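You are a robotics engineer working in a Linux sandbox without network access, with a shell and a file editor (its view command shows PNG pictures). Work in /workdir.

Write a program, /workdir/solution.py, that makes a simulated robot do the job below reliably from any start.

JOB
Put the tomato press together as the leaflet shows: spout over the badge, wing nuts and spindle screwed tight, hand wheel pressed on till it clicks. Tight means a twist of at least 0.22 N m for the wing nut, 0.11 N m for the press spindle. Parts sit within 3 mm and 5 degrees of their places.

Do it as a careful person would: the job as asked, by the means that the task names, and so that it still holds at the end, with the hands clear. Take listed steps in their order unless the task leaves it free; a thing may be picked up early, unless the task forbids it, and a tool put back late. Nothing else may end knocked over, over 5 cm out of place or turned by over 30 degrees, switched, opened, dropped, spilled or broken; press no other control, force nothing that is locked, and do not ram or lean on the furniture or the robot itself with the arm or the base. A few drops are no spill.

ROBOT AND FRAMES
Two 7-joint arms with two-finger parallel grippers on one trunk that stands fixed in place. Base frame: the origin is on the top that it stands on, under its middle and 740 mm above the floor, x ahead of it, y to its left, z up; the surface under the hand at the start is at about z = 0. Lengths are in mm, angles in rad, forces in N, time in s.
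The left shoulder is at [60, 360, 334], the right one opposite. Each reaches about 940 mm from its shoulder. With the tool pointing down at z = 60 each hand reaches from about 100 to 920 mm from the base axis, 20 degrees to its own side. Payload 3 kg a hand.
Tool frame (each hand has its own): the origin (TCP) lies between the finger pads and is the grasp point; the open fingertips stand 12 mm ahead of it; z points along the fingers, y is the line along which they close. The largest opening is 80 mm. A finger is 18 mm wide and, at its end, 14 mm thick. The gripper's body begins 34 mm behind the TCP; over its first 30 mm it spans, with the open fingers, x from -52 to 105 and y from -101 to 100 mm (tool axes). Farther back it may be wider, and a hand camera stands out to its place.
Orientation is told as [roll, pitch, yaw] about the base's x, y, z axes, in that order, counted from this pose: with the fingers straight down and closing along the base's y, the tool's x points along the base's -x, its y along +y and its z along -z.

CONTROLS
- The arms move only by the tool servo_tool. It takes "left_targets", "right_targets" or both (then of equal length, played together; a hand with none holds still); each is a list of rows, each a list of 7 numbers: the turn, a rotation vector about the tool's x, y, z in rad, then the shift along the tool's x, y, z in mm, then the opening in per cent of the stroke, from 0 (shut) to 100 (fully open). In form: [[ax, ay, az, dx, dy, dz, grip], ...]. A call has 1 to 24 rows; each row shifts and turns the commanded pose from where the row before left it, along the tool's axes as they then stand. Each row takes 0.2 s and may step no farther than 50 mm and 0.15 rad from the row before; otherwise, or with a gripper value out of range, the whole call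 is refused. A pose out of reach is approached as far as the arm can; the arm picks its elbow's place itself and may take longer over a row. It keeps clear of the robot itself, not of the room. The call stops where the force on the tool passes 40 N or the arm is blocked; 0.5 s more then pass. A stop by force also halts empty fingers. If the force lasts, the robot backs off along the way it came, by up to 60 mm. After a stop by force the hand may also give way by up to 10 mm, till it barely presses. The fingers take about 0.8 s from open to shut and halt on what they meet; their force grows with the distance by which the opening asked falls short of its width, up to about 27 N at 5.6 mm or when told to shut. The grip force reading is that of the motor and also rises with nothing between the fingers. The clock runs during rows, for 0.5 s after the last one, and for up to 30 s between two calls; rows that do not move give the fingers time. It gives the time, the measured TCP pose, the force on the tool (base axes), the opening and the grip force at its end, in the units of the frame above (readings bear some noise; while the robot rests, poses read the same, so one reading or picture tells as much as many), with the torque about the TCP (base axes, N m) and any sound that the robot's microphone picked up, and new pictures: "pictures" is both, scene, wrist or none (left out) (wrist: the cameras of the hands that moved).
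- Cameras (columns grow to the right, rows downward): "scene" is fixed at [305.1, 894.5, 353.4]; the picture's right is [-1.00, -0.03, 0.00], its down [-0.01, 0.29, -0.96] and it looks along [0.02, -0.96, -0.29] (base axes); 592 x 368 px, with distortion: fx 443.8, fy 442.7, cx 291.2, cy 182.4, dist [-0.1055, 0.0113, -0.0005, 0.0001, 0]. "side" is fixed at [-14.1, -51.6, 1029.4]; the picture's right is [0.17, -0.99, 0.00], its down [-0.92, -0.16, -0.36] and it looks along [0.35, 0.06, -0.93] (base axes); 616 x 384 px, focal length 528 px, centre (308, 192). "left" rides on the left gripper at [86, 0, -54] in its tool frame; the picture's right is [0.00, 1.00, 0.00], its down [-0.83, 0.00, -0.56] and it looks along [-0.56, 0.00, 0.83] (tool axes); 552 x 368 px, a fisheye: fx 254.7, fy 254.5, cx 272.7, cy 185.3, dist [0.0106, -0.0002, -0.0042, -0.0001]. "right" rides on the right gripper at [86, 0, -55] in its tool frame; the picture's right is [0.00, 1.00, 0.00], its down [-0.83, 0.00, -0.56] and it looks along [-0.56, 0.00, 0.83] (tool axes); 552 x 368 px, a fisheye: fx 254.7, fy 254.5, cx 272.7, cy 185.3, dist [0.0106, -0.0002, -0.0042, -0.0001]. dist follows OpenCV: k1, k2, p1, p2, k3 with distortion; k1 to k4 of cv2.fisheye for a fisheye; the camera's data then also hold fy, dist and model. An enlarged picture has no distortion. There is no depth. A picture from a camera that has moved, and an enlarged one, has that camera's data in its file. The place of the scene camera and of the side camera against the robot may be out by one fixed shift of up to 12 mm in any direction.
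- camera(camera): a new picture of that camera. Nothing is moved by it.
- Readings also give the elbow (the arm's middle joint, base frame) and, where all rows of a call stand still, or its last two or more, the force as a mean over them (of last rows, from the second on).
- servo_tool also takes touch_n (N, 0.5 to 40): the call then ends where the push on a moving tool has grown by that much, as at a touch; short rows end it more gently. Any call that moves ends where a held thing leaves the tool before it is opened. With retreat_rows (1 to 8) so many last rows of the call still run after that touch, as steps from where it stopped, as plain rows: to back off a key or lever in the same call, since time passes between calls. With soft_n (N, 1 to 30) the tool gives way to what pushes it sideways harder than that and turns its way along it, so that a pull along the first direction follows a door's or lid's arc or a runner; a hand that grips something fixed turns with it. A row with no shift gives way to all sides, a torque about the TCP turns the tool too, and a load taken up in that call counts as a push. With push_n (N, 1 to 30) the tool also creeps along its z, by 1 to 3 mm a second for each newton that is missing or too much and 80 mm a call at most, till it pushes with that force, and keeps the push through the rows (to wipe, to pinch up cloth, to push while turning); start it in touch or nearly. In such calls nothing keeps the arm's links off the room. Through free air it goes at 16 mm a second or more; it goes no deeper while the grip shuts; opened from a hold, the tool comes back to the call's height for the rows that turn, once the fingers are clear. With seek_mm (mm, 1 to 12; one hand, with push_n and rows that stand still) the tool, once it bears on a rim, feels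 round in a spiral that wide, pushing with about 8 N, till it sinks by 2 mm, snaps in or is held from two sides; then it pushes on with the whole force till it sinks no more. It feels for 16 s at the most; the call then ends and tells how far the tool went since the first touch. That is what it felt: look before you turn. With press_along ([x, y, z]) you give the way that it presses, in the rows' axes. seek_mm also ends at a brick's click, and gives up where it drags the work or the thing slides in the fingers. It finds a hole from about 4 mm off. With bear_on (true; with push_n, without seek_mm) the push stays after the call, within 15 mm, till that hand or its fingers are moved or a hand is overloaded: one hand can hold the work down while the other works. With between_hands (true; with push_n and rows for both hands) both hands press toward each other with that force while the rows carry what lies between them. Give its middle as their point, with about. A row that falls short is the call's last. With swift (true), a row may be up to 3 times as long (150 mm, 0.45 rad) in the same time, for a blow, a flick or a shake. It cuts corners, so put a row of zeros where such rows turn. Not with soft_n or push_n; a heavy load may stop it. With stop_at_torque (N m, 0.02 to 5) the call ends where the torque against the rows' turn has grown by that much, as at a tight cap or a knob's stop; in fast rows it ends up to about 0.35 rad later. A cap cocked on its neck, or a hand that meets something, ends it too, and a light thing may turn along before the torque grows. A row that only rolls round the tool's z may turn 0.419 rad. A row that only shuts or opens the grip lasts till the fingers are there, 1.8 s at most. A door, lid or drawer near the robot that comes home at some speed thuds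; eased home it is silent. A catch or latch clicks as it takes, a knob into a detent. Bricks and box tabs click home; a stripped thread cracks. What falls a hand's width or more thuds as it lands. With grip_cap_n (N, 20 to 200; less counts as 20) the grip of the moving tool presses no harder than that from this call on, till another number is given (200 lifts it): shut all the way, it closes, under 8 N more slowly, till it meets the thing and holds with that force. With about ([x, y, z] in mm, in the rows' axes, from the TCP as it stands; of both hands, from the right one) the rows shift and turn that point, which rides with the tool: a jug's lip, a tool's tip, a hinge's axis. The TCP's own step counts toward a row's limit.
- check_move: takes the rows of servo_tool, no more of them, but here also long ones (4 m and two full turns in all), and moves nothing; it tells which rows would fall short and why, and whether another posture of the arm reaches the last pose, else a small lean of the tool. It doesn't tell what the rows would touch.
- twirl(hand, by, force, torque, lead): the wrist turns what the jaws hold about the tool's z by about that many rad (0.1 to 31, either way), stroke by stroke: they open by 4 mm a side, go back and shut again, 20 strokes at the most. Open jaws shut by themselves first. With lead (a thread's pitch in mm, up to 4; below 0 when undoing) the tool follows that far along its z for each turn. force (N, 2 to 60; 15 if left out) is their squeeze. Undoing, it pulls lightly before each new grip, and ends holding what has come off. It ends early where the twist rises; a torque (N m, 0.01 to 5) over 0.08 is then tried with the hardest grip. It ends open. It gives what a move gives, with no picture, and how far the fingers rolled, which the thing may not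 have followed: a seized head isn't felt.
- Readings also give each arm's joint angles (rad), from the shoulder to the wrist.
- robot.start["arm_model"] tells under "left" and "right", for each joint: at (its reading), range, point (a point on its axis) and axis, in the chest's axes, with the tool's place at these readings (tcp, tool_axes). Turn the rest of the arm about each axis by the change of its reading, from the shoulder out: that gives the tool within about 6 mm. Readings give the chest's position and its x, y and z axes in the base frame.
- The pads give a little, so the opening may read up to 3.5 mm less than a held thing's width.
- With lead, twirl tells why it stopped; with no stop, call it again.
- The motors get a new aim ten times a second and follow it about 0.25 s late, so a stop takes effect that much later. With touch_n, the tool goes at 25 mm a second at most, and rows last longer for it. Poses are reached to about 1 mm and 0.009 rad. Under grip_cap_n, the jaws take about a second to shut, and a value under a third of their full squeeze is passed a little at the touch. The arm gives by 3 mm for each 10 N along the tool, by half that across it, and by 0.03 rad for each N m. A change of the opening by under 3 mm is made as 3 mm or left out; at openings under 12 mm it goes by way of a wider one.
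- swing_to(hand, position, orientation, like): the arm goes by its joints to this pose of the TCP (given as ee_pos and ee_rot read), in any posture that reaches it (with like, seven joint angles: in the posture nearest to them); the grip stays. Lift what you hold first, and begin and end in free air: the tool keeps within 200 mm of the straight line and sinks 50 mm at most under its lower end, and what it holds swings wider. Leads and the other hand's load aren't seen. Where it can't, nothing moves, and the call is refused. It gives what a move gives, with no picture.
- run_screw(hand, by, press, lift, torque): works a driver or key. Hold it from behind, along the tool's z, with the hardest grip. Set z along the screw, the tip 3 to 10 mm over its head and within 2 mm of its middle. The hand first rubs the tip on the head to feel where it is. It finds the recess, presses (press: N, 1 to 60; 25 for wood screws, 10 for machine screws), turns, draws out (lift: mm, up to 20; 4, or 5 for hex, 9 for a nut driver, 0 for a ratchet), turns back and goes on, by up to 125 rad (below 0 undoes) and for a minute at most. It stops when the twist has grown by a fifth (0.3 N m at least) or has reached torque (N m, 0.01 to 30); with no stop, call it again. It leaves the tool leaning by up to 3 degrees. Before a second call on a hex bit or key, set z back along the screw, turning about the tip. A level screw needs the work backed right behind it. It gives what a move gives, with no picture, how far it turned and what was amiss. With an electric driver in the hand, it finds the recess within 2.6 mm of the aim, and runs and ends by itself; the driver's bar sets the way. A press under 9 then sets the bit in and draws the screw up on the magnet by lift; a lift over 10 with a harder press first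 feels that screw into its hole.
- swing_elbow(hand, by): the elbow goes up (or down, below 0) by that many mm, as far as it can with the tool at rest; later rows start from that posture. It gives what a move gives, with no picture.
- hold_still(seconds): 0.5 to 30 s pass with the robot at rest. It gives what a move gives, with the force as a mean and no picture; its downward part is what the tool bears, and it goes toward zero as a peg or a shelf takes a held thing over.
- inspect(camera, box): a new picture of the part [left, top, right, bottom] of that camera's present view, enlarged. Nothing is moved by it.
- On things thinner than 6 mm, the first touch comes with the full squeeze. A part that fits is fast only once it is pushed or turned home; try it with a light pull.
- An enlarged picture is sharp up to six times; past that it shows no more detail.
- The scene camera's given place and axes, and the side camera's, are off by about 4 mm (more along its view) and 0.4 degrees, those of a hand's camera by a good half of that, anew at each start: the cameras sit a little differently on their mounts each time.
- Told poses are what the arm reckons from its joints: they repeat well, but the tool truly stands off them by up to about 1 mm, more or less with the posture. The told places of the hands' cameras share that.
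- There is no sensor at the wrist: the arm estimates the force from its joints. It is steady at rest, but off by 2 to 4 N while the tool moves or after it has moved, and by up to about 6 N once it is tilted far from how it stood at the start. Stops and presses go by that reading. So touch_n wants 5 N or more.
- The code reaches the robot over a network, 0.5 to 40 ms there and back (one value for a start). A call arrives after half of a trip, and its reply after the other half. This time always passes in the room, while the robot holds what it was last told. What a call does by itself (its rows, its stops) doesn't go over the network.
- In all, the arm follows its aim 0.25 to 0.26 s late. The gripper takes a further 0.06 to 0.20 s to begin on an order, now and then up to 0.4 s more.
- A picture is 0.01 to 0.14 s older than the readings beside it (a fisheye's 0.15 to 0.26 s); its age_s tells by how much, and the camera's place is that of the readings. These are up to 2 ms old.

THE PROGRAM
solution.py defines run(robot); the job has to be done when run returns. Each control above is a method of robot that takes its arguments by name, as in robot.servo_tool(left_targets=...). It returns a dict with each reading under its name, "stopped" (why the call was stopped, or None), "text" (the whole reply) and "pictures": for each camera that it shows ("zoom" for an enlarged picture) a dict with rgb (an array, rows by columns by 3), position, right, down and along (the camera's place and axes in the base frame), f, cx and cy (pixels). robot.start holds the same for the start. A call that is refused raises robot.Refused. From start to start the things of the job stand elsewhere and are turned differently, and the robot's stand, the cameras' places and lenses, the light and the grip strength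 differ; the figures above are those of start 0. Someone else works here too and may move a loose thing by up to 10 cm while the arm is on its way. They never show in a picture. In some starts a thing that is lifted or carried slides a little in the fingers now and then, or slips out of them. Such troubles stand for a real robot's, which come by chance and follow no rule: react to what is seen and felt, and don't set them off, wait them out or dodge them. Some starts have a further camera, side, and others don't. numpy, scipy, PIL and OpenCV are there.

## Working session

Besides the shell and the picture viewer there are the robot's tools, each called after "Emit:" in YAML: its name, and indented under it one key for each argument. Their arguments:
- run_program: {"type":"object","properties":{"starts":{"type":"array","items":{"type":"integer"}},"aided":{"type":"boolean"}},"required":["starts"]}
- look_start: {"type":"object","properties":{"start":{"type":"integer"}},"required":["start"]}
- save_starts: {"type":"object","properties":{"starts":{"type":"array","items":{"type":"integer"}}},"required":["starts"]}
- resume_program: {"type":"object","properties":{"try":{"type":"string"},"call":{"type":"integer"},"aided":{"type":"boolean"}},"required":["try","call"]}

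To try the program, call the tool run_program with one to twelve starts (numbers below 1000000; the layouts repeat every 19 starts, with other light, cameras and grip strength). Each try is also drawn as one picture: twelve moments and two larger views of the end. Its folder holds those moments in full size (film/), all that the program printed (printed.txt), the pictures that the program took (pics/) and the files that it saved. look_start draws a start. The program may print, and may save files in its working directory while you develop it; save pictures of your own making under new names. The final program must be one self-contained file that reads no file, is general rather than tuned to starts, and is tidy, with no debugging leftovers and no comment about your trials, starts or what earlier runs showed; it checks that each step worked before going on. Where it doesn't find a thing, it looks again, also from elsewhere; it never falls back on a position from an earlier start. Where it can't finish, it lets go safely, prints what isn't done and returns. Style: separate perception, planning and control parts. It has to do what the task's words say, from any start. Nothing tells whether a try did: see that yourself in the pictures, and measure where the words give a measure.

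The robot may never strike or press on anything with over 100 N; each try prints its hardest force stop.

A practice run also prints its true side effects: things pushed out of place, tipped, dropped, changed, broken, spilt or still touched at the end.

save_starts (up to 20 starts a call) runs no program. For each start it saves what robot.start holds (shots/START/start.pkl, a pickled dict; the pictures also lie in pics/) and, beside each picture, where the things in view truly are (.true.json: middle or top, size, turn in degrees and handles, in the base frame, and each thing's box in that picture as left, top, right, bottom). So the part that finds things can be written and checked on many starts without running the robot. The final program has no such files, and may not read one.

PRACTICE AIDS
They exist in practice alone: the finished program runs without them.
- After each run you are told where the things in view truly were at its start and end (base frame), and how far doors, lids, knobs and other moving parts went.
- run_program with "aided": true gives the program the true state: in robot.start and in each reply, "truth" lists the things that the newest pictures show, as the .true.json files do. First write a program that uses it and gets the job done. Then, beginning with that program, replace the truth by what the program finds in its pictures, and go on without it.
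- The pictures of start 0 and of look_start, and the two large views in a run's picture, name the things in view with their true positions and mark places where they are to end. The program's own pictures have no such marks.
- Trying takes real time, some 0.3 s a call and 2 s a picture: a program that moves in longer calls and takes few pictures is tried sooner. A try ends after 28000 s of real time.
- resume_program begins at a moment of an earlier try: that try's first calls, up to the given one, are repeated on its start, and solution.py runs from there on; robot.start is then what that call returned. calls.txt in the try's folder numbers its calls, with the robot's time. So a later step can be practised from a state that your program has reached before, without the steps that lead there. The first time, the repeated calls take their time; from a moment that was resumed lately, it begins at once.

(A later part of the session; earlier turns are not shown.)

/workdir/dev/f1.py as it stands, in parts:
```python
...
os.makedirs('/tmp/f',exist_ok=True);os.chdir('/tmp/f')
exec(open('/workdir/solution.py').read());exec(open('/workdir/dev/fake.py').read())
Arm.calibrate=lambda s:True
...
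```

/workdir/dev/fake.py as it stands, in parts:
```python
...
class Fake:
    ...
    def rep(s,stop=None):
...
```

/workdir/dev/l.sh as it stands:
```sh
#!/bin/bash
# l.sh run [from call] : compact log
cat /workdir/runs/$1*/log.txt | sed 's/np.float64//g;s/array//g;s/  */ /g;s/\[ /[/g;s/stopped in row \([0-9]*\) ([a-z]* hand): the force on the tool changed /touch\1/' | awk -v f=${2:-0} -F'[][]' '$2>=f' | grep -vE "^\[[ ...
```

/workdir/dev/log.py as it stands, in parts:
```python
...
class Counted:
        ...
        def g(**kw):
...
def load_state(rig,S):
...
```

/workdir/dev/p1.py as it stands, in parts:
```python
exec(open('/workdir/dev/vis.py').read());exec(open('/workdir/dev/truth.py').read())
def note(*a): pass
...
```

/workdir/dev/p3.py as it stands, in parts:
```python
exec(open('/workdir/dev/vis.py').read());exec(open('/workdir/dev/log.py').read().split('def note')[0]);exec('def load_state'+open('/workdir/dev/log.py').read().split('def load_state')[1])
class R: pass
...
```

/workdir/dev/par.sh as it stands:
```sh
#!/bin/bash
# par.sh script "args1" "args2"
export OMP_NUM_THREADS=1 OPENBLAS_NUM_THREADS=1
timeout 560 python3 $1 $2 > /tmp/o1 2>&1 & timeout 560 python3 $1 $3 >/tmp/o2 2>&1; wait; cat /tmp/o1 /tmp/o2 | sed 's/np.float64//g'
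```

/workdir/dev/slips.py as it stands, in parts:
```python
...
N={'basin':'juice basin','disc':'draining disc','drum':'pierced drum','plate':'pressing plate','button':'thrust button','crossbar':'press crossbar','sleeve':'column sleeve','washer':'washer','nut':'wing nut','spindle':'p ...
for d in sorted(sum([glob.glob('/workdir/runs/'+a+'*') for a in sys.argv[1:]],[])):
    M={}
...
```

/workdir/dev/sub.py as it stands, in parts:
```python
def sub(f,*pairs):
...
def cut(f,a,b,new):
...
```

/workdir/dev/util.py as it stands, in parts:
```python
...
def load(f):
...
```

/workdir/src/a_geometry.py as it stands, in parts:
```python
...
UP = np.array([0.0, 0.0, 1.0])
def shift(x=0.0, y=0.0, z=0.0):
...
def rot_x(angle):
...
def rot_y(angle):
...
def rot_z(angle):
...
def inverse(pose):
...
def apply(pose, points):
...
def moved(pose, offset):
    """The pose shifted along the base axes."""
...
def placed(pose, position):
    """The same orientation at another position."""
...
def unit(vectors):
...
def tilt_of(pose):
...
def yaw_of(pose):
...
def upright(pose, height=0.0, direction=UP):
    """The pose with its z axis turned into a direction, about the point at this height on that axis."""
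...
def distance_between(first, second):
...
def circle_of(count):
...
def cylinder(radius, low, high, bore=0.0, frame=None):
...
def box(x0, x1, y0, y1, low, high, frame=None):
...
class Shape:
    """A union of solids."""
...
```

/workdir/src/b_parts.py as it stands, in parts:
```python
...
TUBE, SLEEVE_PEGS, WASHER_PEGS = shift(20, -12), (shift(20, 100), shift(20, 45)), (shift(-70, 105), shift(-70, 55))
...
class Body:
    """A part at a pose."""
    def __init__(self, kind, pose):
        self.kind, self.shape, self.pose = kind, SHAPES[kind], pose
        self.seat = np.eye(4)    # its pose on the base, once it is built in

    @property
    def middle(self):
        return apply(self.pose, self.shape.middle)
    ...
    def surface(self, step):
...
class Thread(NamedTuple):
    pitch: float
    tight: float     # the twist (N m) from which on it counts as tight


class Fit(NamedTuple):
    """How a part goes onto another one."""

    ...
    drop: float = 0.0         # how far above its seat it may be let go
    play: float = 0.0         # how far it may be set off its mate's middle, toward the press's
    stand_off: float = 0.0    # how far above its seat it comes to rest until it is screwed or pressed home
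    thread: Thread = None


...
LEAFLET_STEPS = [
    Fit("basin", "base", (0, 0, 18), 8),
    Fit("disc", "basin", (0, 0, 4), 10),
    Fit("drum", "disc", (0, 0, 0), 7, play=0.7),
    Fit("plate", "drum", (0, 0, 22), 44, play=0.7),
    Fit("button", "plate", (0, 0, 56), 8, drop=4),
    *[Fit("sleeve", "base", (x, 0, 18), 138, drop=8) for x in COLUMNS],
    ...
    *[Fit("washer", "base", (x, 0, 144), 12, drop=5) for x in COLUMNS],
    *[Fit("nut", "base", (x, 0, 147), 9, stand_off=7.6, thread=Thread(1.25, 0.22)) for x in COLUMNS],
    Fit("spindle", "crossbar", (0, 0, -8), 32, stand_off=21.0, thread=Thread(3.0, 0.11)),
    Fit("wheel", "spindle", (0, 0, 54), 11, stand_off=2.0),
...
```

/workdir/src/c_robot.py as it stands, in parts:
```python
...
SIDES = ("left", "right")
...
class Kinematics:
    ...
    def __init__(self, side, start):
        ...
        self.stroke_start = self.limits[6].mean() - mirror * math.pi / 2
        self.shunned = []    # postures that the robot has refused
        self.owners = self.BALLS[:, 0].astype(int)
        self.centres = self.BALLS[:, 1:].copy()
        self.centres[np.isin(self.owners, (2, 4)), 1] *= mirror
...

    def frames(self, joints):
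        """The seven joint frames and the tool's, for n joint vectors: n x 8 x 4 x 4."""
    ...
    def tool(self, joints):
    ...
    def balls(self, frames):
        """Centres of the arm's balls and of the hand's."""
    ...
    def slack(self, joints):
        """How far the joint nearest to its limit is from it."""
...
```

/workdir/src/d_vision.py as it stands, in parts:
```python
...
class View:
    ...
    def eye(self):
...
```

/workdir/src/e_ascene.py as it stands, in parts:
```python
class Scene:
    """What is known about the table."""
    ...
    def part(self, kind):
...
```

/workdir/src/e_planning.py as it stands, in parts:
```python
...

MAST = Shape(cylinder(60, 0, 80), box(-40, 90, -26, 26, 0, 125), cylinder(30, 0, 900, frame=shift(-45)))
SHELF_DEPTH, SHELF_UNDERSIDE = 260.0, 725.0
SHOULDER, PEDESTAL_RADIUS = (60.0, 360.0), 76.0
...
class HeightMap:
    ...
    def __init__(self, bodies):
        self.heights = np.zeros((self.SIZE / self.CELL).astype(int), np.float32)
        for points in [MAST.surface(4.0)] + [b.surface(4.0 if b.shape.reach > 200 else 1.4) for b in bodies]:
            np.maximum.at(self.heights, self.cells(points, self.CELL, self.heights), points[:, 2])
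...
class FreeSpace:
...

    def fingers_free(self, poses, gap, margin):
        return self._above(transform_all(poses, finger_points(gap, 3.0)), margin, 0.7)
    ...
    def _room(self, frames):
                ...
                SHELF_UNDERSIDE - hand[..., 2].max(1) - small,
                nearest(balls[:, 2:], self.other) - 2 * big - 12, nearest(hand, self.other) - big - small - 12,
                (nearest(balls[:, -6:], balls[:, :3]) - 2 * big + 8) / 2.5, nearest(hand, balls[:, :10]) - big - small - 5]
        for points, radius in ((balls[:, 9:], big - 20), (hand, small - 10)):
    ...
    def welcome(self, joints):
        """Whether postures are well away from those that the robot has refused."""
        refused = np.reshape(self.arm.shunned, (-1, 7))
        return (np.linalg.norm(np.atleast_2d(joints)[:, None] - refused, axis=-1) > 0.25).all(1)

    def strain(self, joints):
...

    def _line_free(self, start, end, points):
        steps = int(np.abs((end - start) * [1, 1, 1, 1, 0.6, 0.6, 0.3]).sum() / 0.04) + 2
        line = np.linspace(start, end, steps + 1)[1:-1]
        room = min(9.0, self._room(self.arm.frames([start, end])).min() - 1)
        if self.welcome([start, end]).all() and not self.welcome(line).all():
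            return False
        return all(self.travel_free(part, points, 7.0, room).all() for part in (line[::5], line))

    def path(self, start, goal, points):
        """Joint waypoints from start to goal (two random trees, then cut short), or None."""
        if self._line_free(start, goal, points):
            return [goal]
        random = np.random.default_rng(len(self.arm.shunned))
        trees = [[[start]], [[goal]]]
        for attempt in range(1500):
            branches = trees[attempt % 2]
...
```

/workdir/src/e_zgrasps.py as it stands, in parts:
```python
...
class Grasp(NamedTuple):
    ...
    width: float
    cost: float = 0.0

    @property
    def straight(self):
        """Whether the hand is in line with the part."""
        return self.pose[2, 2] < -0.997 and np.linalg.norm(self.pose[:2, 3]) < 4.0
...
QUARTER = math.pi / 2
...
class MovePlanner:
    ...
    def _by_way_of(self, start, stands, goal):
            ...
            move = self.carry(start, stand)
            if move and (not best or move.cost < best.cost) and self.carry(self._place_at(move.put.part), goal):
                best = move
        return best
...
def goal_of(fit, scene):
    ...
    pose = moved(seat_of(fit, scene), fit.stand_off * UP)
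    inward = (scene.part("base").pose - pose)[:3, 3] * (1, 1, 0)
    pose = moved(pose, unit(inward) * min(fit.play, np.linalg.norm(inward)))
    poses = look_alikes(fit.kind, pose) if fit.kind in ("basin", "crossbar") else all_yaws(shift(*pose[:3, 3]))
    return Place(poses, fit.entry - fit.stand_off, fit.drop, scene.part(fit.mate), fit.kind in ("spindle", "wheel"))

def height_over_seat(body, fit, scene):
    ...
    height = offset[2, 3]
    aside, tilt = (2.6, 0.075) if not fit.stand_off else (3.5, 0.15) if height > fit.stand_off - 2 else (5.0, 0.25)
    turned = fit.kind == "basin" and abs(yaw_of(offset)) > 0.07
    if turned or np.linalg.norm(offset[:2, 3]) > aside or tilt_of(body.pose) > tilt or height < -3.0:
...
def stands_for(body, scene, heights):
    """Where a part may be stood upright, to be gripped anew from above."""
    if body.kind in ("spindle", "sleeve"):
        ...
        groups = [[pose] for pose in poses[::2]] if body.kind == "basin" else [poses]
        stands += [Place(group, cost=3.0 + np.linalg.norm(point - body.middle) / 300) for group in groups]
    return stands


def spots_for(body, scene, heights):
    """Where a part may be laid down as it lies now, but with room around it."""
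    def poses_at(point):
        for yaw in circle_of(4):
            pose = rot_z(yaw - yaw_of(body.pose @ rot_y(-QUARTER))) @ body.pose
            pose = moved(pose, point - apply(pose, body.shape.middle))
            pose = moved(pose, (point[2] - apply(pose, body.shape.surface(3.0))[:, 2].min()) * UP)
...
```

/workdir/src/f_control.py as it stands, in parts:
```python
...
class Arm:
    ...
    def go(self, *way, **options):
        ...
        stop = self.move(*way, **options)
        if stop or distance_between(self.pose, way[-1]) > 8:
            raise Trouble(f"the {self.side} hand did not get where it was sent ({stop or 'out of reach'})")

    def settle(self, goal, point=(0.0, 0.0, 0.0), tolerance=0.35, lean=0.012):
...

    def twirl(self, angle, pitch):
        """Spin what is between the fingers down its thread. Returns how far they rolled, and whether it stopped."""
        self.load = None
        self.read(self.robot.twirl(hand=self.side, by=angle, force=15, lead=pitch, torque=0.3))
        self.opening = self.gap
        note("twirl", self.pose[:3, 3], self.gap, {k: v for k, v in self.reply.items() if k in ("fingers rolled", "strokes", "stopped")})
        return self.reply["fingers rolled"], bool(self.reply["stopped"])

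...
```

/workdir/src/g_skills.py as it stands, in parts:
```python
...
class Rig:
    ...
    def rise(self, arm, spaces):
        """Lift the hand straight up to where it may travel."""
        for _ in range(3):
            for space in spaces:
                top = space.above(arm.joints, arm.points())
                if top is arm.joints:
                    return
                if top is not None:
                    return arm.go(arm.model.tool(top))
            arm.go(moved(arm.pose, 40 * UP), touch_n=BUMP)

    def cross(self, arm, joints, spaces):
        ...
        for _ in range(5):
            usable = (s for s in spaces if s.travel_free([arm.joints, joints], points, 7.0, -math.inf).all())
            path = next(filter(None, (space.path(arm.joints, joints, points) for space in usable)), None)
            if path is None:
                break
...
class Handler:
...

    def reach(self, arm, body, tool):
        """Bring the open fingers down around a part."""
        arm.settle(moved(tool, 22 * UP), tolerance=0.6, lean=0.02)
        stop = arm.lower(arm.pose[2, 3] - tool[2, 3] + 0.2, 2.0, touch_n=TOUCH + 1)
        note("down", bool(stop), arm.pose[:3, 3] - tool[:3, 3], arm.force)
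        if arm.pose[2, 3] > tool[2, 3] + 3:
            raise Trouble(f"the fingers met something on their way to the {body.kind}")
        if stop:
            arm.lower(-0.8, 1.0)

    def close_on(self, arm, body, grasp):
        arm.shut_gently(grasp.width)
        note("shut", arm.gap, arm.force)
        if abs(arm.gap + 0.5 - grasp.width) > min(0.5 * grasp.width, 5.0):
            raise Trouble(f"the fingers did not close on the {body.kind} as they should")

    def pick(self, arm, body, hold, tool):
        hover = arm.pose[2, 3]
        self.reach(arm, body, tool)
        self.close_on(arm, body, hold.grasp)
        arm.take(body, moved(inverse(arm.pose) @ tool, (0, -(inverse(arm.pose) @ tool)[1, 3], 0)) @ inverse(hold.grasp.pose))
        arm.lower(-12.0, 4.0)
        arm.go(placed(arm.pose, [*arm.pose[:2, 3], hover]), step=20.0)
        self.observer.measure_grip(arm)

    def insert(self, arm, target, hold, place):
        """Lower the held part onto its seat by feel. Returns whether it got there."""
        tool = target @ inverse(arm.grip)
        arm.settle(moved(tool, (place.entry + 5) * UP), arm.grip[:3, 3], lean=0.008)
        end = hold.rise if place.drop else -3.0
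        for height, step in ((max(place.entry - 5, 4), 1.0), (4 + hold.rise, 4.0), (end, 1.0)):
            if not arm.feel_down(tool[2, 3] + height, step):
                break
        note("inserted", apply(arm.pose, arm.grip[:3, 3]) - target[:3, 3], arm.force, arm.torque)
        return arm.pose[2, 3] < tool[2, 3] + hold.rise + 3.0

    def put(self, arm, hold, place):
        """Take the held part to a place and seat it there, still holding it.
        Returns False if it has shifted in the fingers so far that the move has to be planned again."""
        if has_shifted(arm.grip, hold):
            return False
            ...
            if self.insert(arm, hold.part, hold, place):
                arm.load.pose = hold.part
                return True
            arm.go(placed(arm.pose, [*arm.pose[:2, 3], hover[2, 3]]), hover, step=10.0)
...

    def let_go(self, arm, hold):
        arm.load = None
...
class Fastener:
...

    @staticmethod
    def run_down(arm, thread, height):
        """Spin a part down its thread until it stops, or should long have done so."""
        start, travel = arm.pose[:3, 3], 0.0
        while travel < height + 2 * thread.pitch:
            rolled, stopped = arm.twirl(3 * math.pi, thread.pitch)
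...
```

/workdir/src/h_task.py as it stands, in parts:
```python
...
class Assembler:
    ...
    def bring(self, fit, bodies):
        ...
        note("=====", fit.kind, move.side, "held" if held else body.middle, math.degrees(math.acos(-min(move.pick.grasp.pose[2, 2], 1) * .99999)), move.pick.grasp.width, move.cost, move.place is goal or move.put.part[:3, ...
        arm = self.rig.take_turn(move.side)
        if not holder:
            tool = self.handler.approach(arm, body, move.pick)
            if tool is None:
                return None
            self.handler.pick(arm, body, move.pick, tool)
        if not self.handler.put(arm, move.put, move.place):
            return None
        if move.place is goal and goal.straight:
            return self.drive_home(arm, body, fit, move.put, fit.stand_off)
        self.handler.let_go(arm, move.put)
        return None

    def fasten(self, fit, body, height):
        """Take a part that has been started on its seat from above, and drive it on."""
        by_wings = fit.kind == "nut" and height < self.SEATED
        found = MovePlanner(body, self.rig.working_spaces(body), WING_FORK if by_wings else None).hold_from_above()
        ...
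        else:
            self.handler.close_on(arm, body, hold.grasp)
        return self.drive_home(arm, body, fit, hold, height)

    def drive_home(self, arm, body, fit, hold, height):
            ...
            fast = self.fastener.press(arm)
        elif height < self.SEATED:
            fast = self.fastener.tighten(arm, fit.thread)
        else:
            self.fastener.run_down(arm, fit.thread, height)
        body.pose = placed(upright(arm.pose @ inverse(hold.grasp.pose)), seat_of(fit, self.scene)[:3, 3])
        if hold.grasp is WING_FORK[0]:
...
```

```bash
cd /workdir; cat dev/sub.py; cat > /tmp/e1.py <<'E'
exec(open('dev/sub.py').read())
P='src/e_planning.py'
sub(P,'''MAST = Shape(cylinder(60, 0, 80), box(-40, 90, -26, 26, 0, 125), cylinder(30, 0, 900, frame=shift(-45)))
''','''TRUNK = Shape(cylinder(60, 0, 80), box(-40, 90, -26, 26, 0, 125))
MAST, MAST_RADIUS = (-45.0, 0.0), 30.0
''','[MAST.surface(4.0)]','[TRUNK.surface(4.0)]',
'''                nearest(balls[:, 2:], self.other) - 2 * big - 12, nearest(hand, self.other) - big - small - 12,
''','''                self._from_mast(balls) - big, self._from_mast(hand) - small - 12,
                nearest(balls[:, 2:], self.other) - 2 * big - 34, nearest(hand, self.other) - big - small - 34,
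''',
'''    def fingers_free(self''','''    @staticmethod
    def _from_mast(points):
        return np.linalg.norm(points[..., :2] - MAST, axis=-1).min(1) - MAST_RADIUS

    def fingers_free(self''',
'''        """Whether postures are well away from those that the robot has refused."""
        refused = np.reshape(self.arm.shunned, (-1, 7))
        return (np.linalg.norm(np.atleast_2d(joints)[:, None] - refused, axis=-1) > 0.25).all(1)
''','''        """Whether postures are well away from those that the robot has refused, however the hand is rolled."""
        refused = np.reshape(self.arm.shunned, (-1, 7))
        return (np.linalg.norm((np.atleast_2d(joints)[:, None] - refused)[..., :6], axis=-1) > 0.25).all(1)
''',
'''    def _line_free(self, start, end, points):
''','''    def _margin_at(self, joints, points):
        """The margin to things that a way from or to these postures can keep, or None."""
        return next((m for m in (7.0, 2.0, -3.0) if self.travel_free(joints, points, m, -math.inf).all()), None)

    def _line_free(self, start, end, points):
''',
'''        room = min(9.0, self._room(self.arm.frames([start, end])).min() - 1)
        if self.welcome([start, end]).all() and not self.welcome(line).all():
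            return False
        return all(self.travel_free(part, points, 7.0, room).all() for part in (line[::5], line))
''','''        room = min(9.0, self._room(self.arm.frames([start, end])).min() - 1)
        margin = self._margin_at([start, end], points)
        if margin is None or self.welcome([start, end]).all() and not self.welcome(line).all():
            return False
        return all(self.travel_free(part, points, margin, room).all() for part in (line[::5], line))
''',
'''        if self._line_free(start, goal, points):
            return [goal]
        random = np.random.default_rng(len(self.arm.shunned))
        trees = [[[start]], [[goal]]]
''','''        if self._margin_at([start, goal], points) is None:
            return None
        if self._line_free(start, goal, points):
            return [goal]
        random, trees = self.arm.random, [[[start]], [[goal]]]
''')
sub('src/c_robot.py','''        self.shunned = []    # postures that the robot has refused
''','''        self.shunned = []    # postures that the robot has refused
        self.random = np.random.default_rng(0)
''')
sub('src/f_control.py','''        if stop or distance_between(self.pose, way[-1]) > 8:
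            raise''','''        if stop or distance_between(self.pose, way[-1]) > 8:
            self.model.shunned += [] if stop else [self.joints]
            raise''')
G='src/g_skills.py'
sub(G,'''        for _ in range(3):
            for space in spaces:
                top = space.above(arm.joints, arm.points())
                if top is arm.joints:
                    return
                if top is not None:
                    return arm.go(arm.model.tool(top))
            arm.go(moved(arm.pose, 40 * UP), touch_n=BUMP)
''','''        for _ in range(8):
            for space in spaces:
                top = space.above(arm.joints, arm.points())
                if top is not None:
                    return None if top is arm.joints else arm.go(arm.model.tool(top))
            if spaces[-1].hovers([arm.pose], arm.points())[0]:
                return None
            arm.go(moved(arm.pose, 25 * UP), touch_n=BUMP)
''',
'''            usable = (s for s in spaces if s.travel_free([arm.joints, joints], points, 7.0, -math.inf).all())
            path = next(filter(None, (space.path(arm.joints, joints, points) for space in usable)), None)
''','''            path = next(filter(None, (space.path(arm.joints, joints, points) for space in spaces)), None)
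''')
E
python3 /tmp/e1.py; awk '$1>=156 && $1<=175' runs/037_start39/moves.txt | sed 's/  */ /g;s/\[ /[/g' | cut -c1-130; W=200 dev/l.sh 037_start39 140 | head -24
```

```text
def sub(f,*pairs):
    s=open(f).read()
    for a,b in zip(pairs[::2],pairs[1::2]):
        assert a in s,(f,a)
        s=s.replace(a,b,1)
    open(f,'w').write(s)
def cut(f,a,b,new):
    s=open(f).read();i=s.index(a);j=s.index(b,i) if b else len(s)
    open(f,'w').write(s[:i]+new+s[j:])
156 servo l 1 [349.30 383.30 51.30] [0.00 0.00 -0.51] [1.42 0.41 -1.13 2.89 1.38 0.37 -1.55] [3.00 -0.60 1.80] 35.3 
157 servo l 12 [349.30 383.10 28.70] [0.00 0.00 -0.51] [1.29 0.51 -0.97 2.83 1.56 0.41 -1.68] [2.00 -0.70 0.70] 35.3 {'touch_n': 8
158 servo l 6 [349.20 383.10 28.70] [0.00 0.00 -0.51] [1.29 0.51 -0.97 2.83 1.56 0.41 -1.68] [2.00 -0.70 1.00] 23.4 
159 servo l 4 [348.90 383.30 40.40] [0.00 0.00 -0.51] [1.34 0.45 -1.03 2.86 1.48 0.39 -1.62] [2.10 -1.70 0.10] 23.4 
160 servo l 2 [349.00 383.50 75.20] [0.00 0.00 -0.51] [1.71 0.33 -1.45 2.95 1.15 0.36 -1.37] [1.70 -0.10 -0.70] 23.4 
163 servo l 4 [348.10 382.50 204.80] [0.00 0.00 -0.51] [2.27 0.94 -2.17 2.96 0.88 1.04 -1.22] [1.80 -0.20 0.60] 23.4 
164 servo l 2 [348.40 382.90 245.10] [0.00 0.00 -0.51] [2.28 1.03 -2.28 2.92 0.78 1.18 -1.19] [3.30 -0.90 0.30] 23.4 {'touch_n': 1
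165 servo l 2 [348.70 383.20 284.90] [0.00 0.00 -0.51] [2.26 1.08 -2.37 2.85 0.70 1.30 -1.18] [1.40 -0.40 1.10] 23.4 {'touch_n': 1
166 servo l 1 [348.40 382.90 325.20] [0.00 0.00 -0.51] [2.25 1.11 -2.45 2.78 0.62 1.40 -1.17] [2.80 0.70 0.50] 23.4 {'touch_n': 15
167 servo l 2 [348.30 383.10 364.70] [0.00 0.00 -0.51] [2.22 1.12 -2.51 2.69 0.56 1.49 -1.17] [3.50 -1.90 0.30] 23.4 {'touch_n': 1
168 servo l 1 [348.30 382.70 404.80] [0.00 0.00 -0.51] [2.21 1.10 -2.56 2.59 0.51 1.58 -1.16] [1.80 -1.40 1.30] 23.4 {'touch_n': 1
169 servo l 2 [348.60 382.90 445.20] [0.00 0.00 -0.51] [2.18 1.08 -2.60 2.48 0.47 1.66 -1.16] [2.90 -0.70 1.90] 23.4 {'touch_n': 1
170 servo l 2 [348.20 382.70 484.40] [0.00 0.00 -0.51] [2.17 1.04 -2.64 2.38 0.43 1.73 -1.14] [4.00 -1.30 -1.10] 23.4 {'touch_n': 
171 swing l 0 [401.80 465.50 340.90] [0.01 0.59 0.02] [1.50 0.77 -1.94 2.23 0.32 1.75 -0.76] [0.80 -0.20 1.30] 23.4 
172 swing l 0 [416.60 498.30 242.90] [0.05 0.88 0.31] [0.79 0.46 -1.20 2.09 0.18 1.76 -0.33] [0.90 0.70 1.40] 23.4 
173 swing l 0 [457.50 394.80 239.00] [-0.07 0.89 0.08] [0.34 0.27 -0.48 2.02 0.12 1.77 -0.10] [0.40 1.50 1.20] 23.4 
174 swing l 0 [480.80 290.20 323.40] [-0.01 0.69 -0.01] [-0.04 0.09 0.17 1.96 0.07 1.78 0.12] [0.60 1.40 0.40] 23.4 
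[140] TRUTH draining disc 350.000 384.000 19.000 0 0
[140] touch 2.770 [1.90 0.20 1.80]
[140] inserted [0.35 -0.65 -0.22] [1.90 0.20 1.80] [0.10 0.11 0.24]
[141] open 35.300 [1.60 0.40 1.70]
[143] ===== disc left [350.00 385.44 19.15] 0.256 23.600 2.515 True 35.600 35.600 0.000
[155] examine disc [349.35 383.43 18.46] 0.000 moved [-0.65 -2.01 -0.69] 0.714
[156] settle 0 [0.05 0.13 -0.20] 0.004
[157] down False [-0.05 -0.33 -0.40] [2.00 -0.70 0.70]
[158] TRUTH draining disc 349.000 384.000 19.000 0 0
[158] shut 23.400 [2.00 -0.70 1.00]
[159] TRUTH draining disc 349.000 384.000 30.000 0 0
[160] TRUTH draining disc 349.000 384.000 66.000 0 0
[162] grip disc 23.400 [-0.02 -0.29 0.30] [-0.00 -0.00 0.00] 0.613
[163] TRUTH draining disc 348.000 383.000 195.000 0 0
[163] TROUBLE the left arm finds no way to where it is needed
[164] TRUTH draining disc 348.000 383.000 236.000 0 0
[165] TRUTH draining disc 349.000 383.000 275.000 0 0
[166] TRUTH draining disc 349.000 383.000 315.000 0 0
[167] TRUTH draining disc 348.000 383.000 355.000 0 0
[168] TRUTH draining disc 348.000 383.000 395.000 0 0
[169] TRUTH draining disc 349.000 383.000 436.000 0 0
[169] TROUBLE the left arm finds no way to where it is needed
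[170] TRUTH draining disc 348.000 383.000 475.000 0 0
[171] TRUTH draining disc 396.000 466.000 333.000 0 34
```

```bash
cd /workdir; ls runs/037_start39/state*; cat > dev/st.py <<'E'
exec(open('/workdir/dev/vis.py').read());exec(open('/workdir/dev/log.py').read());exec(open('/workdir/dev/fake.py').read())
def note(*a): pass
def show(*a): pass
def rig_of(state):
    f=glob.glob('/workdir/runs/'+state)[0];n=int(f.split('start')[1].split('/')[0])%19
    r=Fake(n);rig=Rig(r,Scene());load_state(rig,pickle.load(open(f,'rb')))
    for s,a in rig.arms.items(): r.q[s]=parking_for(a.model,rig.scene).copy()
    for a in rig.arms.values(): a.read(r.rep())
    return r,rig
def put_arm(r,rig,side,q,gap=35):
    r.q[side]=np.array(q,float);r.gap[side]=gap;rig.arms[side].opening=gap;rig.arms[side].read(r.rep());return rig.arms[side]
def lean(g): return int(round(np.degrees(np.arccos(np.clip(-g.pose[2,2],-1,1)))))
E
cat > /tmp/t1.py <<'E'
exec(open('/workdir/dev/st.py').read())
for state,side,q in [('037_start39/state_01*disc.pkl','left',[2.27,.94,-2.17,2.96,.88,1.04,-1.22]),('037_start41/state_05*washer.pkl','right',[0.59,-0.11,0.76,2.54,0.05,0.70,-1.05]),('037_start39/state_06*nut.pkl','right',[-0.24,0.69,1.54,2.50,-0.96,0.89,-2.47])]:
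    r,rig=rig_of(state);arm=put_arm(r,rig,side,q)
    sp=rig.spaces(arm);f=arm.model.frames(arm.joints)
    print(arm.pose[:3,3],[ (s._room(f),s._arm_above(f,7),s.hovers([arm.pose],arm.points(),7),s._margin_at([arm.joints],arm.points())) for s in sp],arm.model.slack(arm.joints))
    t=time.time();n=r.n
    try: rig.park(arm);print('ok',r.n-n,time.time()-t)
    except Trouble as e: print(e,time.time()-t)
E
python3 /tmp/t1.py
```

```text
runs/037_start39/state_0056_basin.pkl
runs/037_start39/state_0110_disc.pkl
runs/037_start39/state_0236_drum.pkl
runs/037_start39/state_0286_plate.pkl
runs/037_start39/state_0397_button.pkl
runs/037_start39/state_0441_sleeve.pkl
runs/037_start39/state_0499_sleeve.pkl
runs/037_start39/state_0549_crossbar.pkl
runs/037_start39/state_0604_washer.pkl
runs/037_start39/state_0641_washer.pkl
runs/037_start39/state_0690_nut.pkl
runs/037_start39/state_1143_nut.pkl
[350.61 382.11 206.39] [(array([13.02]), array([ True]), array([ True]), 7.0), (array([13.02]), array([ True]), array([ True]), 7.0)] 0.07687
ok 5 0.5896735191345215
[165.78  74.34 200.90] [(array([19.12]), array([ True]), array([ True]), 7.0), (array([19.12]), array([ True]), array([ True]), 7.0)] 0.4968699999999999
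ok 1 0.09068083763122559
[155.96  75.75 164.09] [(array([52.17]), array([ True]), array([False]), None), (array([52.17]), array([ True]), array([False]), -3.0)] 0.53687
ok 4 0.38242578506469727
```

```bash
cd /workdir; cat > /tmp/e2.py <<'E'
exec(open('dev/sub.py').read())
B='src/b_parts.py'
sub(B,'''        self.seat = np.eye(4)    # its pose on the base, once it is built in
''','''        self.seat = np.eye(4)    # its pose on the base, once it is built in
        self.snug = False        # whether it has been spun down its thread to a stop
        self.fumbles = 0         # how often the fingers have closed on it poorly
''',
'''    tight: float     # the twist (N m) from which on it counts as tight
''','''    tight: float     # the twist (N m) from which on it counts as tight
    snug: float      # the twist up to which the fingertips can spin it
''',
'''    play: float = 0.0         # how far it may be set off its mate's middle, toward the press's
''','''    guide: str = None         # the part, itself loose on its seat, that it has to pass on its way down
''',
'''    Fit("drum", "disc", (0, 0, 0), 7, play=0.7),
    Fit("plate", "drum", (0, 0, 22), 44, play=0.7),
''','''    Fit("drum", "base", (0, 0, 22), 7, guide="disc"),
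    Fit("plate", "base", (0, 0, 44), 44, guide="drum"),
''','Thread(1.25, 0.22)','Thread(1.25, 0.22, 0.15)','Thread(3.0, 0.11)','Thread(3.0, 0.11, 0.3)')
Z='src/e_zgrasps.py'
sub(Z,'''    cost: float = 0.0


class Hold''','''    cost: float = 0.0
    righting: np.ndarray = np.eye(4)    # how the part tips once it is let go


class Hold''',
'''self.carry(self._place_at(move.put.part), goal):
                best''','''self.carry(self._place_at(move.put.part @ stand.righting), goal):
                best''',
'''    inward = (scene.part("base").pose - pose)[:3, 3] * (1, 1, 0)
    pose = moved(pose, unit(inward) * min(fit.play, np.linalg.norm(inward)))
''','''    support = scene.part(fit.guide or fit.mate)
    if fit.guide:
        pose = placed(pose, [*support.pose[:2, 3], pose[2, 3]])
''',
'''fit.drop, scene.part(fit.mate), fit.kind in ("spindle", "wheel"))''','''fit.drop, support, straight=fit.stand_off > 0)''',
'''    aside, tilt = (2.6, 0.075) if not fit.stand_off else (3.5, 0.15) if height > fit.stand_off - 2 else (5.0, 0.25)
''','''    aside, tilt = 2.2 if fit.guide else 2.6, 0.075
    if fit.stand_off:
        aside, tilt = (3.5, 0.15) if height > fit.stand_off - 2 else (5.0, 0.25)
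''',
'''        stands += [Place(group, cost=3.0 + np.linalg.norm(point - body.middle) / 300) for group in groups]
    return stands
''','''        for group, lean in itertools.product(groups, (0.0, 0.22, 0.44) if body.kind == "nut" else (0.0,)):
            tipped = shift(y=-body.shape.high[1]) @ rot_x(lean) @ shift(y=body.shape.high[1])
            cost = 3.0 + np.linalg.norm(point - body.middle) / 300 + lean
            stands.append(Place([pose @ tipped for pose in group], cost=cost, righting=inverse(tipped)))
    return stands
''',
'''    """Where a part may be stood upright, to be gripped anew from above."""''',
'''    """Where a part may be stood upright, to be gripped anew from above. A nut also rights itself from a lean."""''',
'''    """Where a part may be laid down as it lies now, but with room around it."""
    def poses_at(point):
        for yaw in circle_of(4):
            pose = rot_z(yaw - yaw_of(body.pose @ rot_y(-QUARTER))) @ body.pose
''','''    """Where a part may be laid down with room around it: as it lies now, or a nut flat on its side."""
    lies = [rot_x(QUARTER)] * (body.kind == "nut") + [body.pose]

    def poses_at(point):
        for lie, yaw in itertools.product(lies, circle_of(4)):
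            pose = rot_z(yaw - yaw_of(lie @ rot_y(-QUARTER))) @ lie
''')
F='src/f_control.py'
sub(F,'''    def twirl(self, angle, pitch):
        """Spin what is between the fingers down its thread. Returns how far they rolled, and whether it stopped."""
        self.load = None
        self.read(self.robot.twirl(hand=self.side, by=angle, force=15, lead=pitch, torque=0.3))
''','''    def twirl(self, angle, thread):
        """Spin what is between the fingers down its thread. Returns how far they rolled, and why they stopped."""
        self.load = None
        self.read(self.robot.twirl(hand=self.side, by=angle, force=15, lead=thread.pitch, torque=thread.snug))
''','''self.reply["fingers rolled"], bool(self.reply["stopped"])''','''self.reply["fingers rolled"], self.reply["stopped"]''')
G='src/g_skills.py'
cut(G,'    def reach(self, arm, body, tool):','    def insert(self','''    def reach(self, arm, body, tool):
        """Bring the open fingers down around a part: right down to the ground, if it is to be taken that low."""
        tips = apply(tool, finger_points(arm.gap, 3.0))
        grounded = (tips[:, 2] - self.scene.ground(tips)).min() < 2.2
        arm.settle(moved(tool, 22 * UP), tolerance=0.6, lean=0.02)
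        stop = arm.lower(arm.pose[2, 3] - tool[2, 3] + 0.2, 2.0, touch_n=TOUCH + 1)
        note("down", bool(stop), arm.pose[:3, 3] - tool[:3, 3], arm.force)
        if arm.pose[2, 3] > tool[2, 3] + 3:
            raise Trouble(f"the fingers met something on their way to the {body.kind}")
        if grounded and not stop:
            stop = arm.lower(6.0, 0.8, touch_n=TOUCH - 1)
            note("grounded", bool(stop), arm.pose[:3, 3] - tool[:3, 3], arm.force)
        elif stop and not grounded:
            arm.lower(-0.8, 1.0)

    def close_on(self, arm, body, hold):
        """Shut the fingers on a part. If they get no good grip, they leave it again. Returns whether they hold it."""
        width = hold.grasp.width
        arm.shut_gently(width)
        note("shut", arm.gap, arm.force)
        by_wing_tips = body.kind == "nut" and width > 38
        least = 39.7 - 0.4 * body.fumbles if by_wing_tips else max(width / 2, width - 5.0) - 0.5
        if least < arm.gap < min(1.5 * width, width + 5.0):
            return True
        body.fumbles += 1
        self.let_go(arm, hold)
        if body.fumbles % 3 == 0:
            raise Trouble(f"the fingers do not close on the {body.kind} as they should")
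        return False

    def pick(self, arm, body, hold, tool):
        """Take a part and lift it. Returns whether it is in the fingers."""
        hover = arm.pose[2, 3]
        self.reach(arm, body, tool)
        if not self.close_on(arm, body, hold):
            return False
        arm.take(body, moved(inverse(arm.pose) @ tool, (0, -(inverse(arm.pose) @ tool)[1, 3], 0)) @ inverse(hold.grasp.pose))
        arm.lower(-12.0, 4.0)
        arm.go(placed(arm.pose, [*arm.pose[:2, 3], hover]), step=20.0)
        self.observer.measure_grip(arm)
        return True

''')
sub(G,'''                arm.load.pose = hold.part
''','''                arm.load.pose = hold.part @ place.righting
''','''    def let_go(self, arm, hold):''','''    def centre(self, arm):
        """Slide the held part, and whatever it touches, to the middle of the press."""
        aside = (self.scene.built[0].pose - arm.pose @ arm.grip)[:3, 3] * (1, 1, 0)
        note("centre", aside)
        if np.linalg.norm(aside) > 0.6:
            arm.settle(moved(arm.pose, aside + 2.0 * UP), arm.grip[:3, 3], lean=0.02)
            arm.feel_down(arm.pose[2, 3] - 4.0, 1.0)
            arm.load.pose = moved(arm.load.pose, aside)

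    def let_go(self, arm, hold):''')
cut(G,'    @staticmethod\n    def run_down','    @staticmethod\n    def push','''    @staticmethod
    def run_down(arm, thread, height):
        """Spin a part down its thread, for as long as the hand stays over it. Returns whether it came to a stop."""
        start, travel = arm.pose[:3, 3], 0.0
        while travel < height + 2 * thread.pitch:
            rolled, stop = arm.twirl(3 * math.pi, thread)
            if stop or rolled < 0.1 or np.linalg.norm((arm.pose[:3, 3] - start)[:2]) > 2.5:
                return "twist" in str(stop)
            travel += thread.pitch * rolled / (2 * math.pi)
            arm.settle(placed(upright(arm.pose, 0.0, -UP), start - min(travel, height) * UP), tolerance=0.7, lean=0.02)
        return False

    def tighten(self, arm, thread):
        """One stroke in small steps, until the part resists hard, or fairly hard for long. Returns whether it does."""
        arm.rest()
        idle, twists = arm.twist(), [0.0] * 12
        while len(twists) < 76 and not arm.rows([[0, 0, 0.05, 0, 0, 0]]) and arm.model.slack(arm.joints) > 0.03:
            twists.append(arm.twist() - idle)
            if max(twists[-1], 1.5 * np.median(twists[-12:])) > self.TWIST_RESERVE * thread.tight:
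                note("tighten", np.array(twists[12:]), arm.gap)
                return True
        note("tighten FAILED", np.array(twists[12:]), arm.gap)
        return False

''')
H='src/h_task.py'
sub(H,'''            if tool is None:
                return None
            self.handler.pick(arm, body, move.pick, tool)
''','''            if tool is None or not self.handler.pick(arm, body, move.pick, tool):
                return None
''','''fit.stand_off)
        self.handler.let_go(arm, move.put)
''','''fit.stand_off)
        if move.place is goal and fit.guide:
            self.handler.centre(arm)
        self.handler.let_go(arm, move.put)
''','''by_wings = fit.kind == "nut" and height < self.SEATED''','''body.snug = body.snug and height < self.SEATED
        by_wings = fit.kind == "nut" and body.snug''',
'''        else:
            self.handler.close_on(arm, body, hold.grasp)
''','''        elif not self.handler.close_on(arm, body, hold):
            return None
''','''        elif height < self.SEATED:
            fast = self.fastener.tighten(arm, fit.thread)
        else:
            self.fastener.run_down(arm, fit.thread, height)
''','''        elif body.snug:
            fast = body.snug = self.fastener.tighten(arm, fit.thread)
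        else:
            body.snug = self.fastener.run_down(arm, fit.thread, height)
''','''        arm = self.rig.take_turn(move.side)
''','''        arm, body.snug = self.rig.take_turn(move.side), False
''')
E
python3 /tmp/e2.py; cat > dev/p6.py <<'E'
exec(open('/workdir/dev/st.py').read())
def plan_from(state,kinds=None):
    r,rig=rig_of(state);sc=rig.scene;out=[];T0=time.time()
    for fit in LEAFLET_STEPS[len(sc.built)-1:]:
        B=[b for b in sc.loose if b.kind==fit.kind]
        if not B: out.append(fit.kind+' MISSING');break
        body=B[0];goal=goal_of(fit,sc);txt=fit.kind+'(%d,%d t%d r%d):'%(*body.middle[:2],np.degrees(tilt_of(body.pose)),np.degrees(np.arcsin(body.pose[2,0])))
        if kinds and fit.kind not in kinds: body.pose=moved(goal.poses[0],-fit.stand_off*UP);sc.build(body);continue
        for rep in range(4):
            t=time.time();m=plan_move(body,goal,sc,rig.working_spaces(body))
            if m is None: txt+=' NONE(%.0fs)'%(time.time()-t);body.pose=goal.poses[0];break
            pt=lambda h:np.degrees(np.arccos(-h.tool[2,2]*.99999))
            txt+=' %s%d%s w%.0f p%.0f/%.0f c%.1f'%(m.side[0],lean(m.pick.grasp),'' if any(m.pick.grasp is g for g in GRASPS[fit.kind]) else 'i',m.pick.grasp.width,pt(m.pick),pt(m.put),m.cost)+('' if m.place is goal else '>(%d,%d t%d)'%(*m.put.part[:2,3],np.degrees(tilt_of(m.put.part))))+('(%.0fs)'%(time.time()-t) if time.time()-t>8 else '')
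            body.pose=m.put.part@m.place.righting
            if m.place is goal: break
        if fit.stand_off:
            body.pose=moved(body.pose,-fit.stand_off*UP);sp=rig.working_spaces(body)
            for G in [None]+[WING_FORK]*(fit.kind=='nut'):
                h=MovePlanner(body,sp,G).hold_from_above();txt+=' +%s%.1f'%(h[0][0],h[1].cost) if h else ' +NONE'
        out.append(txt);sc.build(body)
    print(state,'%.0fs'%(time.time()-T0),'\n   '+'\n   '.join(out),flush=True)
if __name__=='__main__':
    kinds=[a for a in sys.argv[1:] if '/' not in a]
    for a in sys.argv[1:]:
        if '/' in a: plan_from(a,kinds)
E
dev/par.sh dev/p6.py "nut 037_start38/state_0685* 037_start39/state_0690*" "nut 037_start43/state_0710* 037_start41/state_0538*"
```

```text
037_start38/state_0685* 22s 
   nut(227,-294 t88 r2): l103i w41 p15/13 c4.2>(294,-249 t90)(13s) r60i w41 p30/47 c7.5>(305,-249 t12) l0 w42 p0/0 c1.2 +l0.3 +r2.1
   nut(210,-335 t94 r-10): r90i w11 p45/55 c4.4>(294,-249 t90) r60i w41 p30/47 c7.5>(305,-249 t12) l0 w42 p0/0 c1.2 +r0.3 +l3.5
037_start39/state_0690* 7s 
   nut(232,-164 t90 r2): r60i w41 p30/48 c7.3>(305,-154 t12) r0 w42 p0/0 c1.6 +r0.8 +r3.4
   nut(311,-83 t85 r0): r86i w11 p30/30 c4.3>(384,-19 t90) r60i w41 p30/35 c6.9>(394,-109 t25) r0 w42 p0/0 c0.3 +r0.2 +l2.5
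037_start43/state_0710* 9s 
   nut(213,-117 t95 r12): l95i w11 p15/28 c5.1>(305,-211 t90) r60i w41 p30/47 c7.5>(305,-200 t12) l0 w42 p0/0 c1.0 +l0.2 +r3.2
   nut(255,-254 t88 r15): r58i w41 p30/34 c10.2>(394,-155 t25) r0 w42 p0/0 c0.6 +r0.5 +l3.3
037_start41/state_0538* 3s 
   nut(321,-166 t91 r-2): r61i w41 p30/48 c7.9>(305,-154 t12) r0 w42 p0/0 c2.1 +r0.7 +l3.2
   nut(449,-300 t84 r-3): r62 w42 p23/62 c5.5>(440,-289 t0) r0 w42 p0/0 c0.5 +r0.3 +l2.6
```

```bash
cd /workdir; W=200 dev/l.sh 037_start43 852 | head -24; cat runs/037_start43/printed.txt | head; ls runs/037_start43/s1[0-9][0-9]* | tail -5
```

```text
[852] press [278.53 58.22 0.53] -0.311 moved [1.25 0.63 1.23] 0.727
[852] examine nut [356.20 32.94 157.16] 0.000 moved [0.84 0.39 0.47] 0.809
[852] CHECK nut [-0.28 -0.32 -0.79] -0.667 -0.764
[852] TROUBLE no way was found to take the nut to its place
[886] TROUBLE no way was found to take the nut to its place
[917] TROUBLE no way was found to take the nut to its place
[950] TROUBLE no way was found to take the nut to its place
[981] TROUBLE no way was found to take the nut to its place
[1014] TROUBLE no way was found to take the nut to its place
[1045] TROUBLE no way was found to take the nut to its place
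[1078] TROUBLE no way was found to take the nut to its place
[1109] TROUBLE no way was found to take the nut to its place
At the basin: the basin slipped out of the fingers. Looking again.
At the washer: the fingers met something on their way to the washer. Looking again.
At the nut: no way was found to take the nut to its place. Looking again.
At the nut: no way was found to take the nut to its place. Looking again.
At the nut: no way was found to take the nut to its place. Looking again.
At the nut: no way was found to take the nut to its place. Looking again.
At the nut: no way was found to take the nut to its place. Looking again.
At the nut: no way was found to take the nut to its place. Looking again.
At the nut: no way was found to take the nut to its place. Looking again.
At the nut: no way was found to take the nut to its place. Looking again.
runs/037_start43/s108_807.jpg
runs/037_start43/s109_815.jpg
runs/037_start43/s110_815.jpg
runs/037_start43/s111_852.jpg
runs/037_start43/s112_852.jpg
```

```bash
cd /workdir; python3 - <<'E'
exec(open('dev/sub.py').read())
sub('dev/st.py','''    f=glob.glob(''','''    if state.startswith('found/'):
        n=int(state[6:]);B,walls=pickle.load(open(f'/workdir/dev/found{n}.pkl','rb'));sc=Scene();sc.walls=walls
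        for k,p in B:
            b=Body(k,p);(sc.built if k=='base' else sc.others if k=='leaflet' else sc.boards if 'board' in k else sc.loose).append(b)
        for b in sc.boards+sc.built: b.pose[2,3]=0
        for b in sc.loose: sc.set_down(b)
        r=Fake(n%19);rig=Rig(r,sc)
        for s,a in rig.arms.items(): r.q[s]=parking_for(a.model,rig.scene).copy()
        for a in rig.arms.values(): a.read(r.rep())
        return r,rig
    f=glob.glob(''')
E
dev/par.sh dev/p6.py "nut 037_start43/state_0852* found/21 found/23 found/25 found/26 found/28" "nut found/30 found/32 found/33 found/35 found/36"
```

```text
037_start43/state_0852* 6s 
   nut(213,-117 t95 r12): l95i w11 p15/28 c5.1>(305,-211 t90) r60i w41 p30/47 c7.5>(305,-200 t12) l0 w42 p0/0 c2.2 +r0.9 +r2.9
found/21 8s 
   nut(217,-310 t91 r-1): r47i w41 p45/22 c9.6>(304,-249 t25) l0 w42 p0/0 c1.5 +l0.3 +r2.4
   nut(346,-298 t92 r17): r92i w11 p15/32 c3.4>(294,-249 t90) r60i w41 p30/47 c7.4>(305,-249 t12) l0 w42 p0/0 c1.9 +l1.0 +r1.6
found/23 4s 
   nut(226,-172 t85 r1): l55i w41 p30/42 c9.1>(305,-155 t12) l0 w42 p0/0 c1.8 +r0.8 +r2.3
   nut(309,-250 t86 r-2): l62 w42 p25/37 c8.2>(305,-245 t25) l0 w42 p0/0 c2.1 +r0.3 +l3.7
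found/25 6s 
   nut(231,-348 t82 r-2): r38i w41 p45/25 c6.8>(349,-345 t12) l0 w42 p0/0 c2.1 +l0.3 +r3.8
   nut(437,-434 t87 r2): r90i w11 p15/17 c2.8>(429,-300 t90) r60i w41 p30/35 c5.2>(439,-300 t25) r0 w42 p0/0 c1.1 +l0.6 +r2.0
found/26 3s 
   nut(418,-137 t85 r-3): l56i w41 p30/30 c8.9>(440,-154 t25) r0 w42 p0/0 c0.4 +r0.4 +l2.9
   nut(314,-149 t87 r3): l57i w41 p30/32 c7.9>(304,-155 t25) l0 w42 p0/0 c3.1 +r0.3 +l4.1
found/28 26s 
   nut(245,-315 t88 r0): l88i w41 p0/2 c3.6>(429,-209 t90)(10s) r90 w42 p0/65 c8.8>(260,149 t25) r0 w42 p0/0 c0.7 +r0.2 +l3.5
   nut(290,-360 t91 r2): r92i w11 p15/18 c3.7>(429,-254 t90)(11s) r90 w42 p0/65 c7.1>(439,-344 t25) r0 w42 p0/0 c1.1 +r0.8 +l2.5
found/30 7s 
   nut(221,-162 t90 r18): r60i w40 p30/37 c11.5>(349,-149 t25) r0 w42 p0/0 c1.8 +r0.8 +r3.6
   nut(176,-132 t91 r17): r46i w41 p45/34 c9.6>(349,-149 t12) r0 w42 p0/0 c1.3 +r0.5 +l2.3
found/32 14s 
   nut(184,-250 t95 r-15): r90i w11 p45/29 c4.2>(339,-159 t90) r60i w41 p30/35 c6.4>(349,-159 t25) r0 w42 p0/0 c1.3 +l0.9 +l2.6
   nut(237,-236 t95 r-14): l65i w41 p30/53 c12.1>(260,-159 t12) l0 w42 p0/0 c1.0 +r0.4 +l3.5
found/33 13s 
   nut(454,-58 t121 r0): r137i w41 p15/47 c6.5>(395,-30 t90) r90i w41 p0/65 c7.7>(394,-199 t25) r0 w42 p0/0 c0.8 +r0.3 +l2.8
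   nut(207,-247 t84 r-10): l55i w41 p32/30 c10.9>(169,-110 t25) l0 w42 p0/0 c2.8 +l2.4 +r1.8
found/35 18s 
   nut(224,-58 t130 r-1): r122i w41 p8/32 c6.6>(429,-19 t90)(12s) r90i w41 p0/65 c8.9>(439,-289 t25) r0 w42 p0/0 c0.5 +r0.2 +l2.6
   nut(237,-214 t86 r0): r56i w41 p30/31 c6.9>(305,-243 t25) r0 w42 p0/0 c2.8 +r0.8 +r4.5
found/36 3s 
   nut(292,-163 t93 r1): r64i w41 p30/51 c6.4>(305,-149 t12) r0 w42 p0/0 c1.8 +r0.4 +r4.3
   nut(352,-15 t84 r0): NONE(2s) +r3.1 +l0.3
```

```bash
cd /workdir; cat > /tmp/t2.py <<'E'
exec(open('/workdir/dev/st.py').read())
r,rig=rig_of('found/36');sc=rig.scene
for fit in LEAFLET_STEPS[:10]:
    b=[b for b in sc.loose if b.kind==fit.kind][0];b.pose=goal_of(fit,sc).poses[0];sc.build(b)
body=[b for b in sc.loose if b.kind=='nut'][1];print(body.pose,body.middle,sc.clearance(body))
print([p[:3,3] for p in sc.pegs(SLEEVE_PEGS)],sc.boards[1].pose)
sp=rig.working_spaces(body);H=sp['left'].heights
P=MovePlanner(body,sp);n0=len(P.grasps);P.improvise();n1=len(P.grasps);P.improvise(True);print(n0,n1,len(P.grasps))
for k,g in enumerate(P.grasps):
    h=P._fitting_holds(P.start,k)
    if h: print(k,g.width,lean(g),h[0].tool[:3,2],[P._best_hold(s,P.start,k) is not None for s in SIDES])
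ws=[round(float(g.width)) for g in P.grasps[n0:]];print(ws)
xs=np.arange(300,410,3);ys=np.arange(50,-90,-3)
im=np.array([[H.height(np.array([x,y,0.]),0.) for y in np.arange(70,-110,-.25)] for x in np.arange(420,280,-.25)])
im=cv2.applyColorMap(np.uint8(255*np.sqrt(im/160).clip(0,1)),cv2.COLORMAP_JET)
for p in body.surface(1.): im[int((420-p[0])*4),int((70-p[1])*4)]=255
cv2.imwrite('/tmp/h.png',im)
E
python3 /tmp/t2.py; ls runs/020_start36/pics | head -30
```

```text
[[  1.00   0.01  -0.04 352.64]
 [ -0.04   0.10  -0.99  -5.33]
 [ -0.00   0.99   0.10   7.94]
 [  0.00   0.00   0.00   1.00]] [352.20 -15.66   9.02] 0.0
[array([365.93, -53.08,   0.00]), array([ 359.17, -107.66,    0.00])] [[   0.99    0.12   -0.00  333.79]
 [  -0.12    0.99   -0.00 -149.86]
 [   0.00    0.00    1.00    0.00]
 [   0.00    0.00    0.00    1.00]]
90 118 180
[41, 41, 41, 41, 41, 41, 41, 41, 41, 41, 41, 41, 41, 41, 41, 41, 41, 41, 41, 41, 41, 41, 41, 41, 41, 41, 41, 41, 41, 41, 41, 41, 41, 41, 41, 41, 41, 41, 41, 41, 41, 41, 41, 41, 41, 41, 41, 41, 41, 41, 41, 41, 41, 41, 41, 41, 41, 41, 41, 41, 41, 41, 41, 41, 41, 41, 41, 41, 41, 41, 41, 41, 41, 41, 41, 41, 41, 41, 41, 41, 41, 41, 41, 41, 41, 41, 41, 41, 41, 41]
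000_left.json
000_left.png
000_right.json
000_right.png
000_scene.json
000_scene.png
000_side.json
000_side.png
004_zoom.json
004_zoom.png
005_zoom.json
005_zoom.png
009_zoom.json
009_zoom.png
010_zoom.json
010_zoom.png
015_zoom.json
015_zoom.png
016_zoom.json
016_zoom.png
019_zoom.json
019_zoom.png
020_zoom.json
020_zoom.png
029_zoom.json
029_zoom.png
030_zoom.json
030_zoom.png
034_zoom.json
034_zoom.png
```

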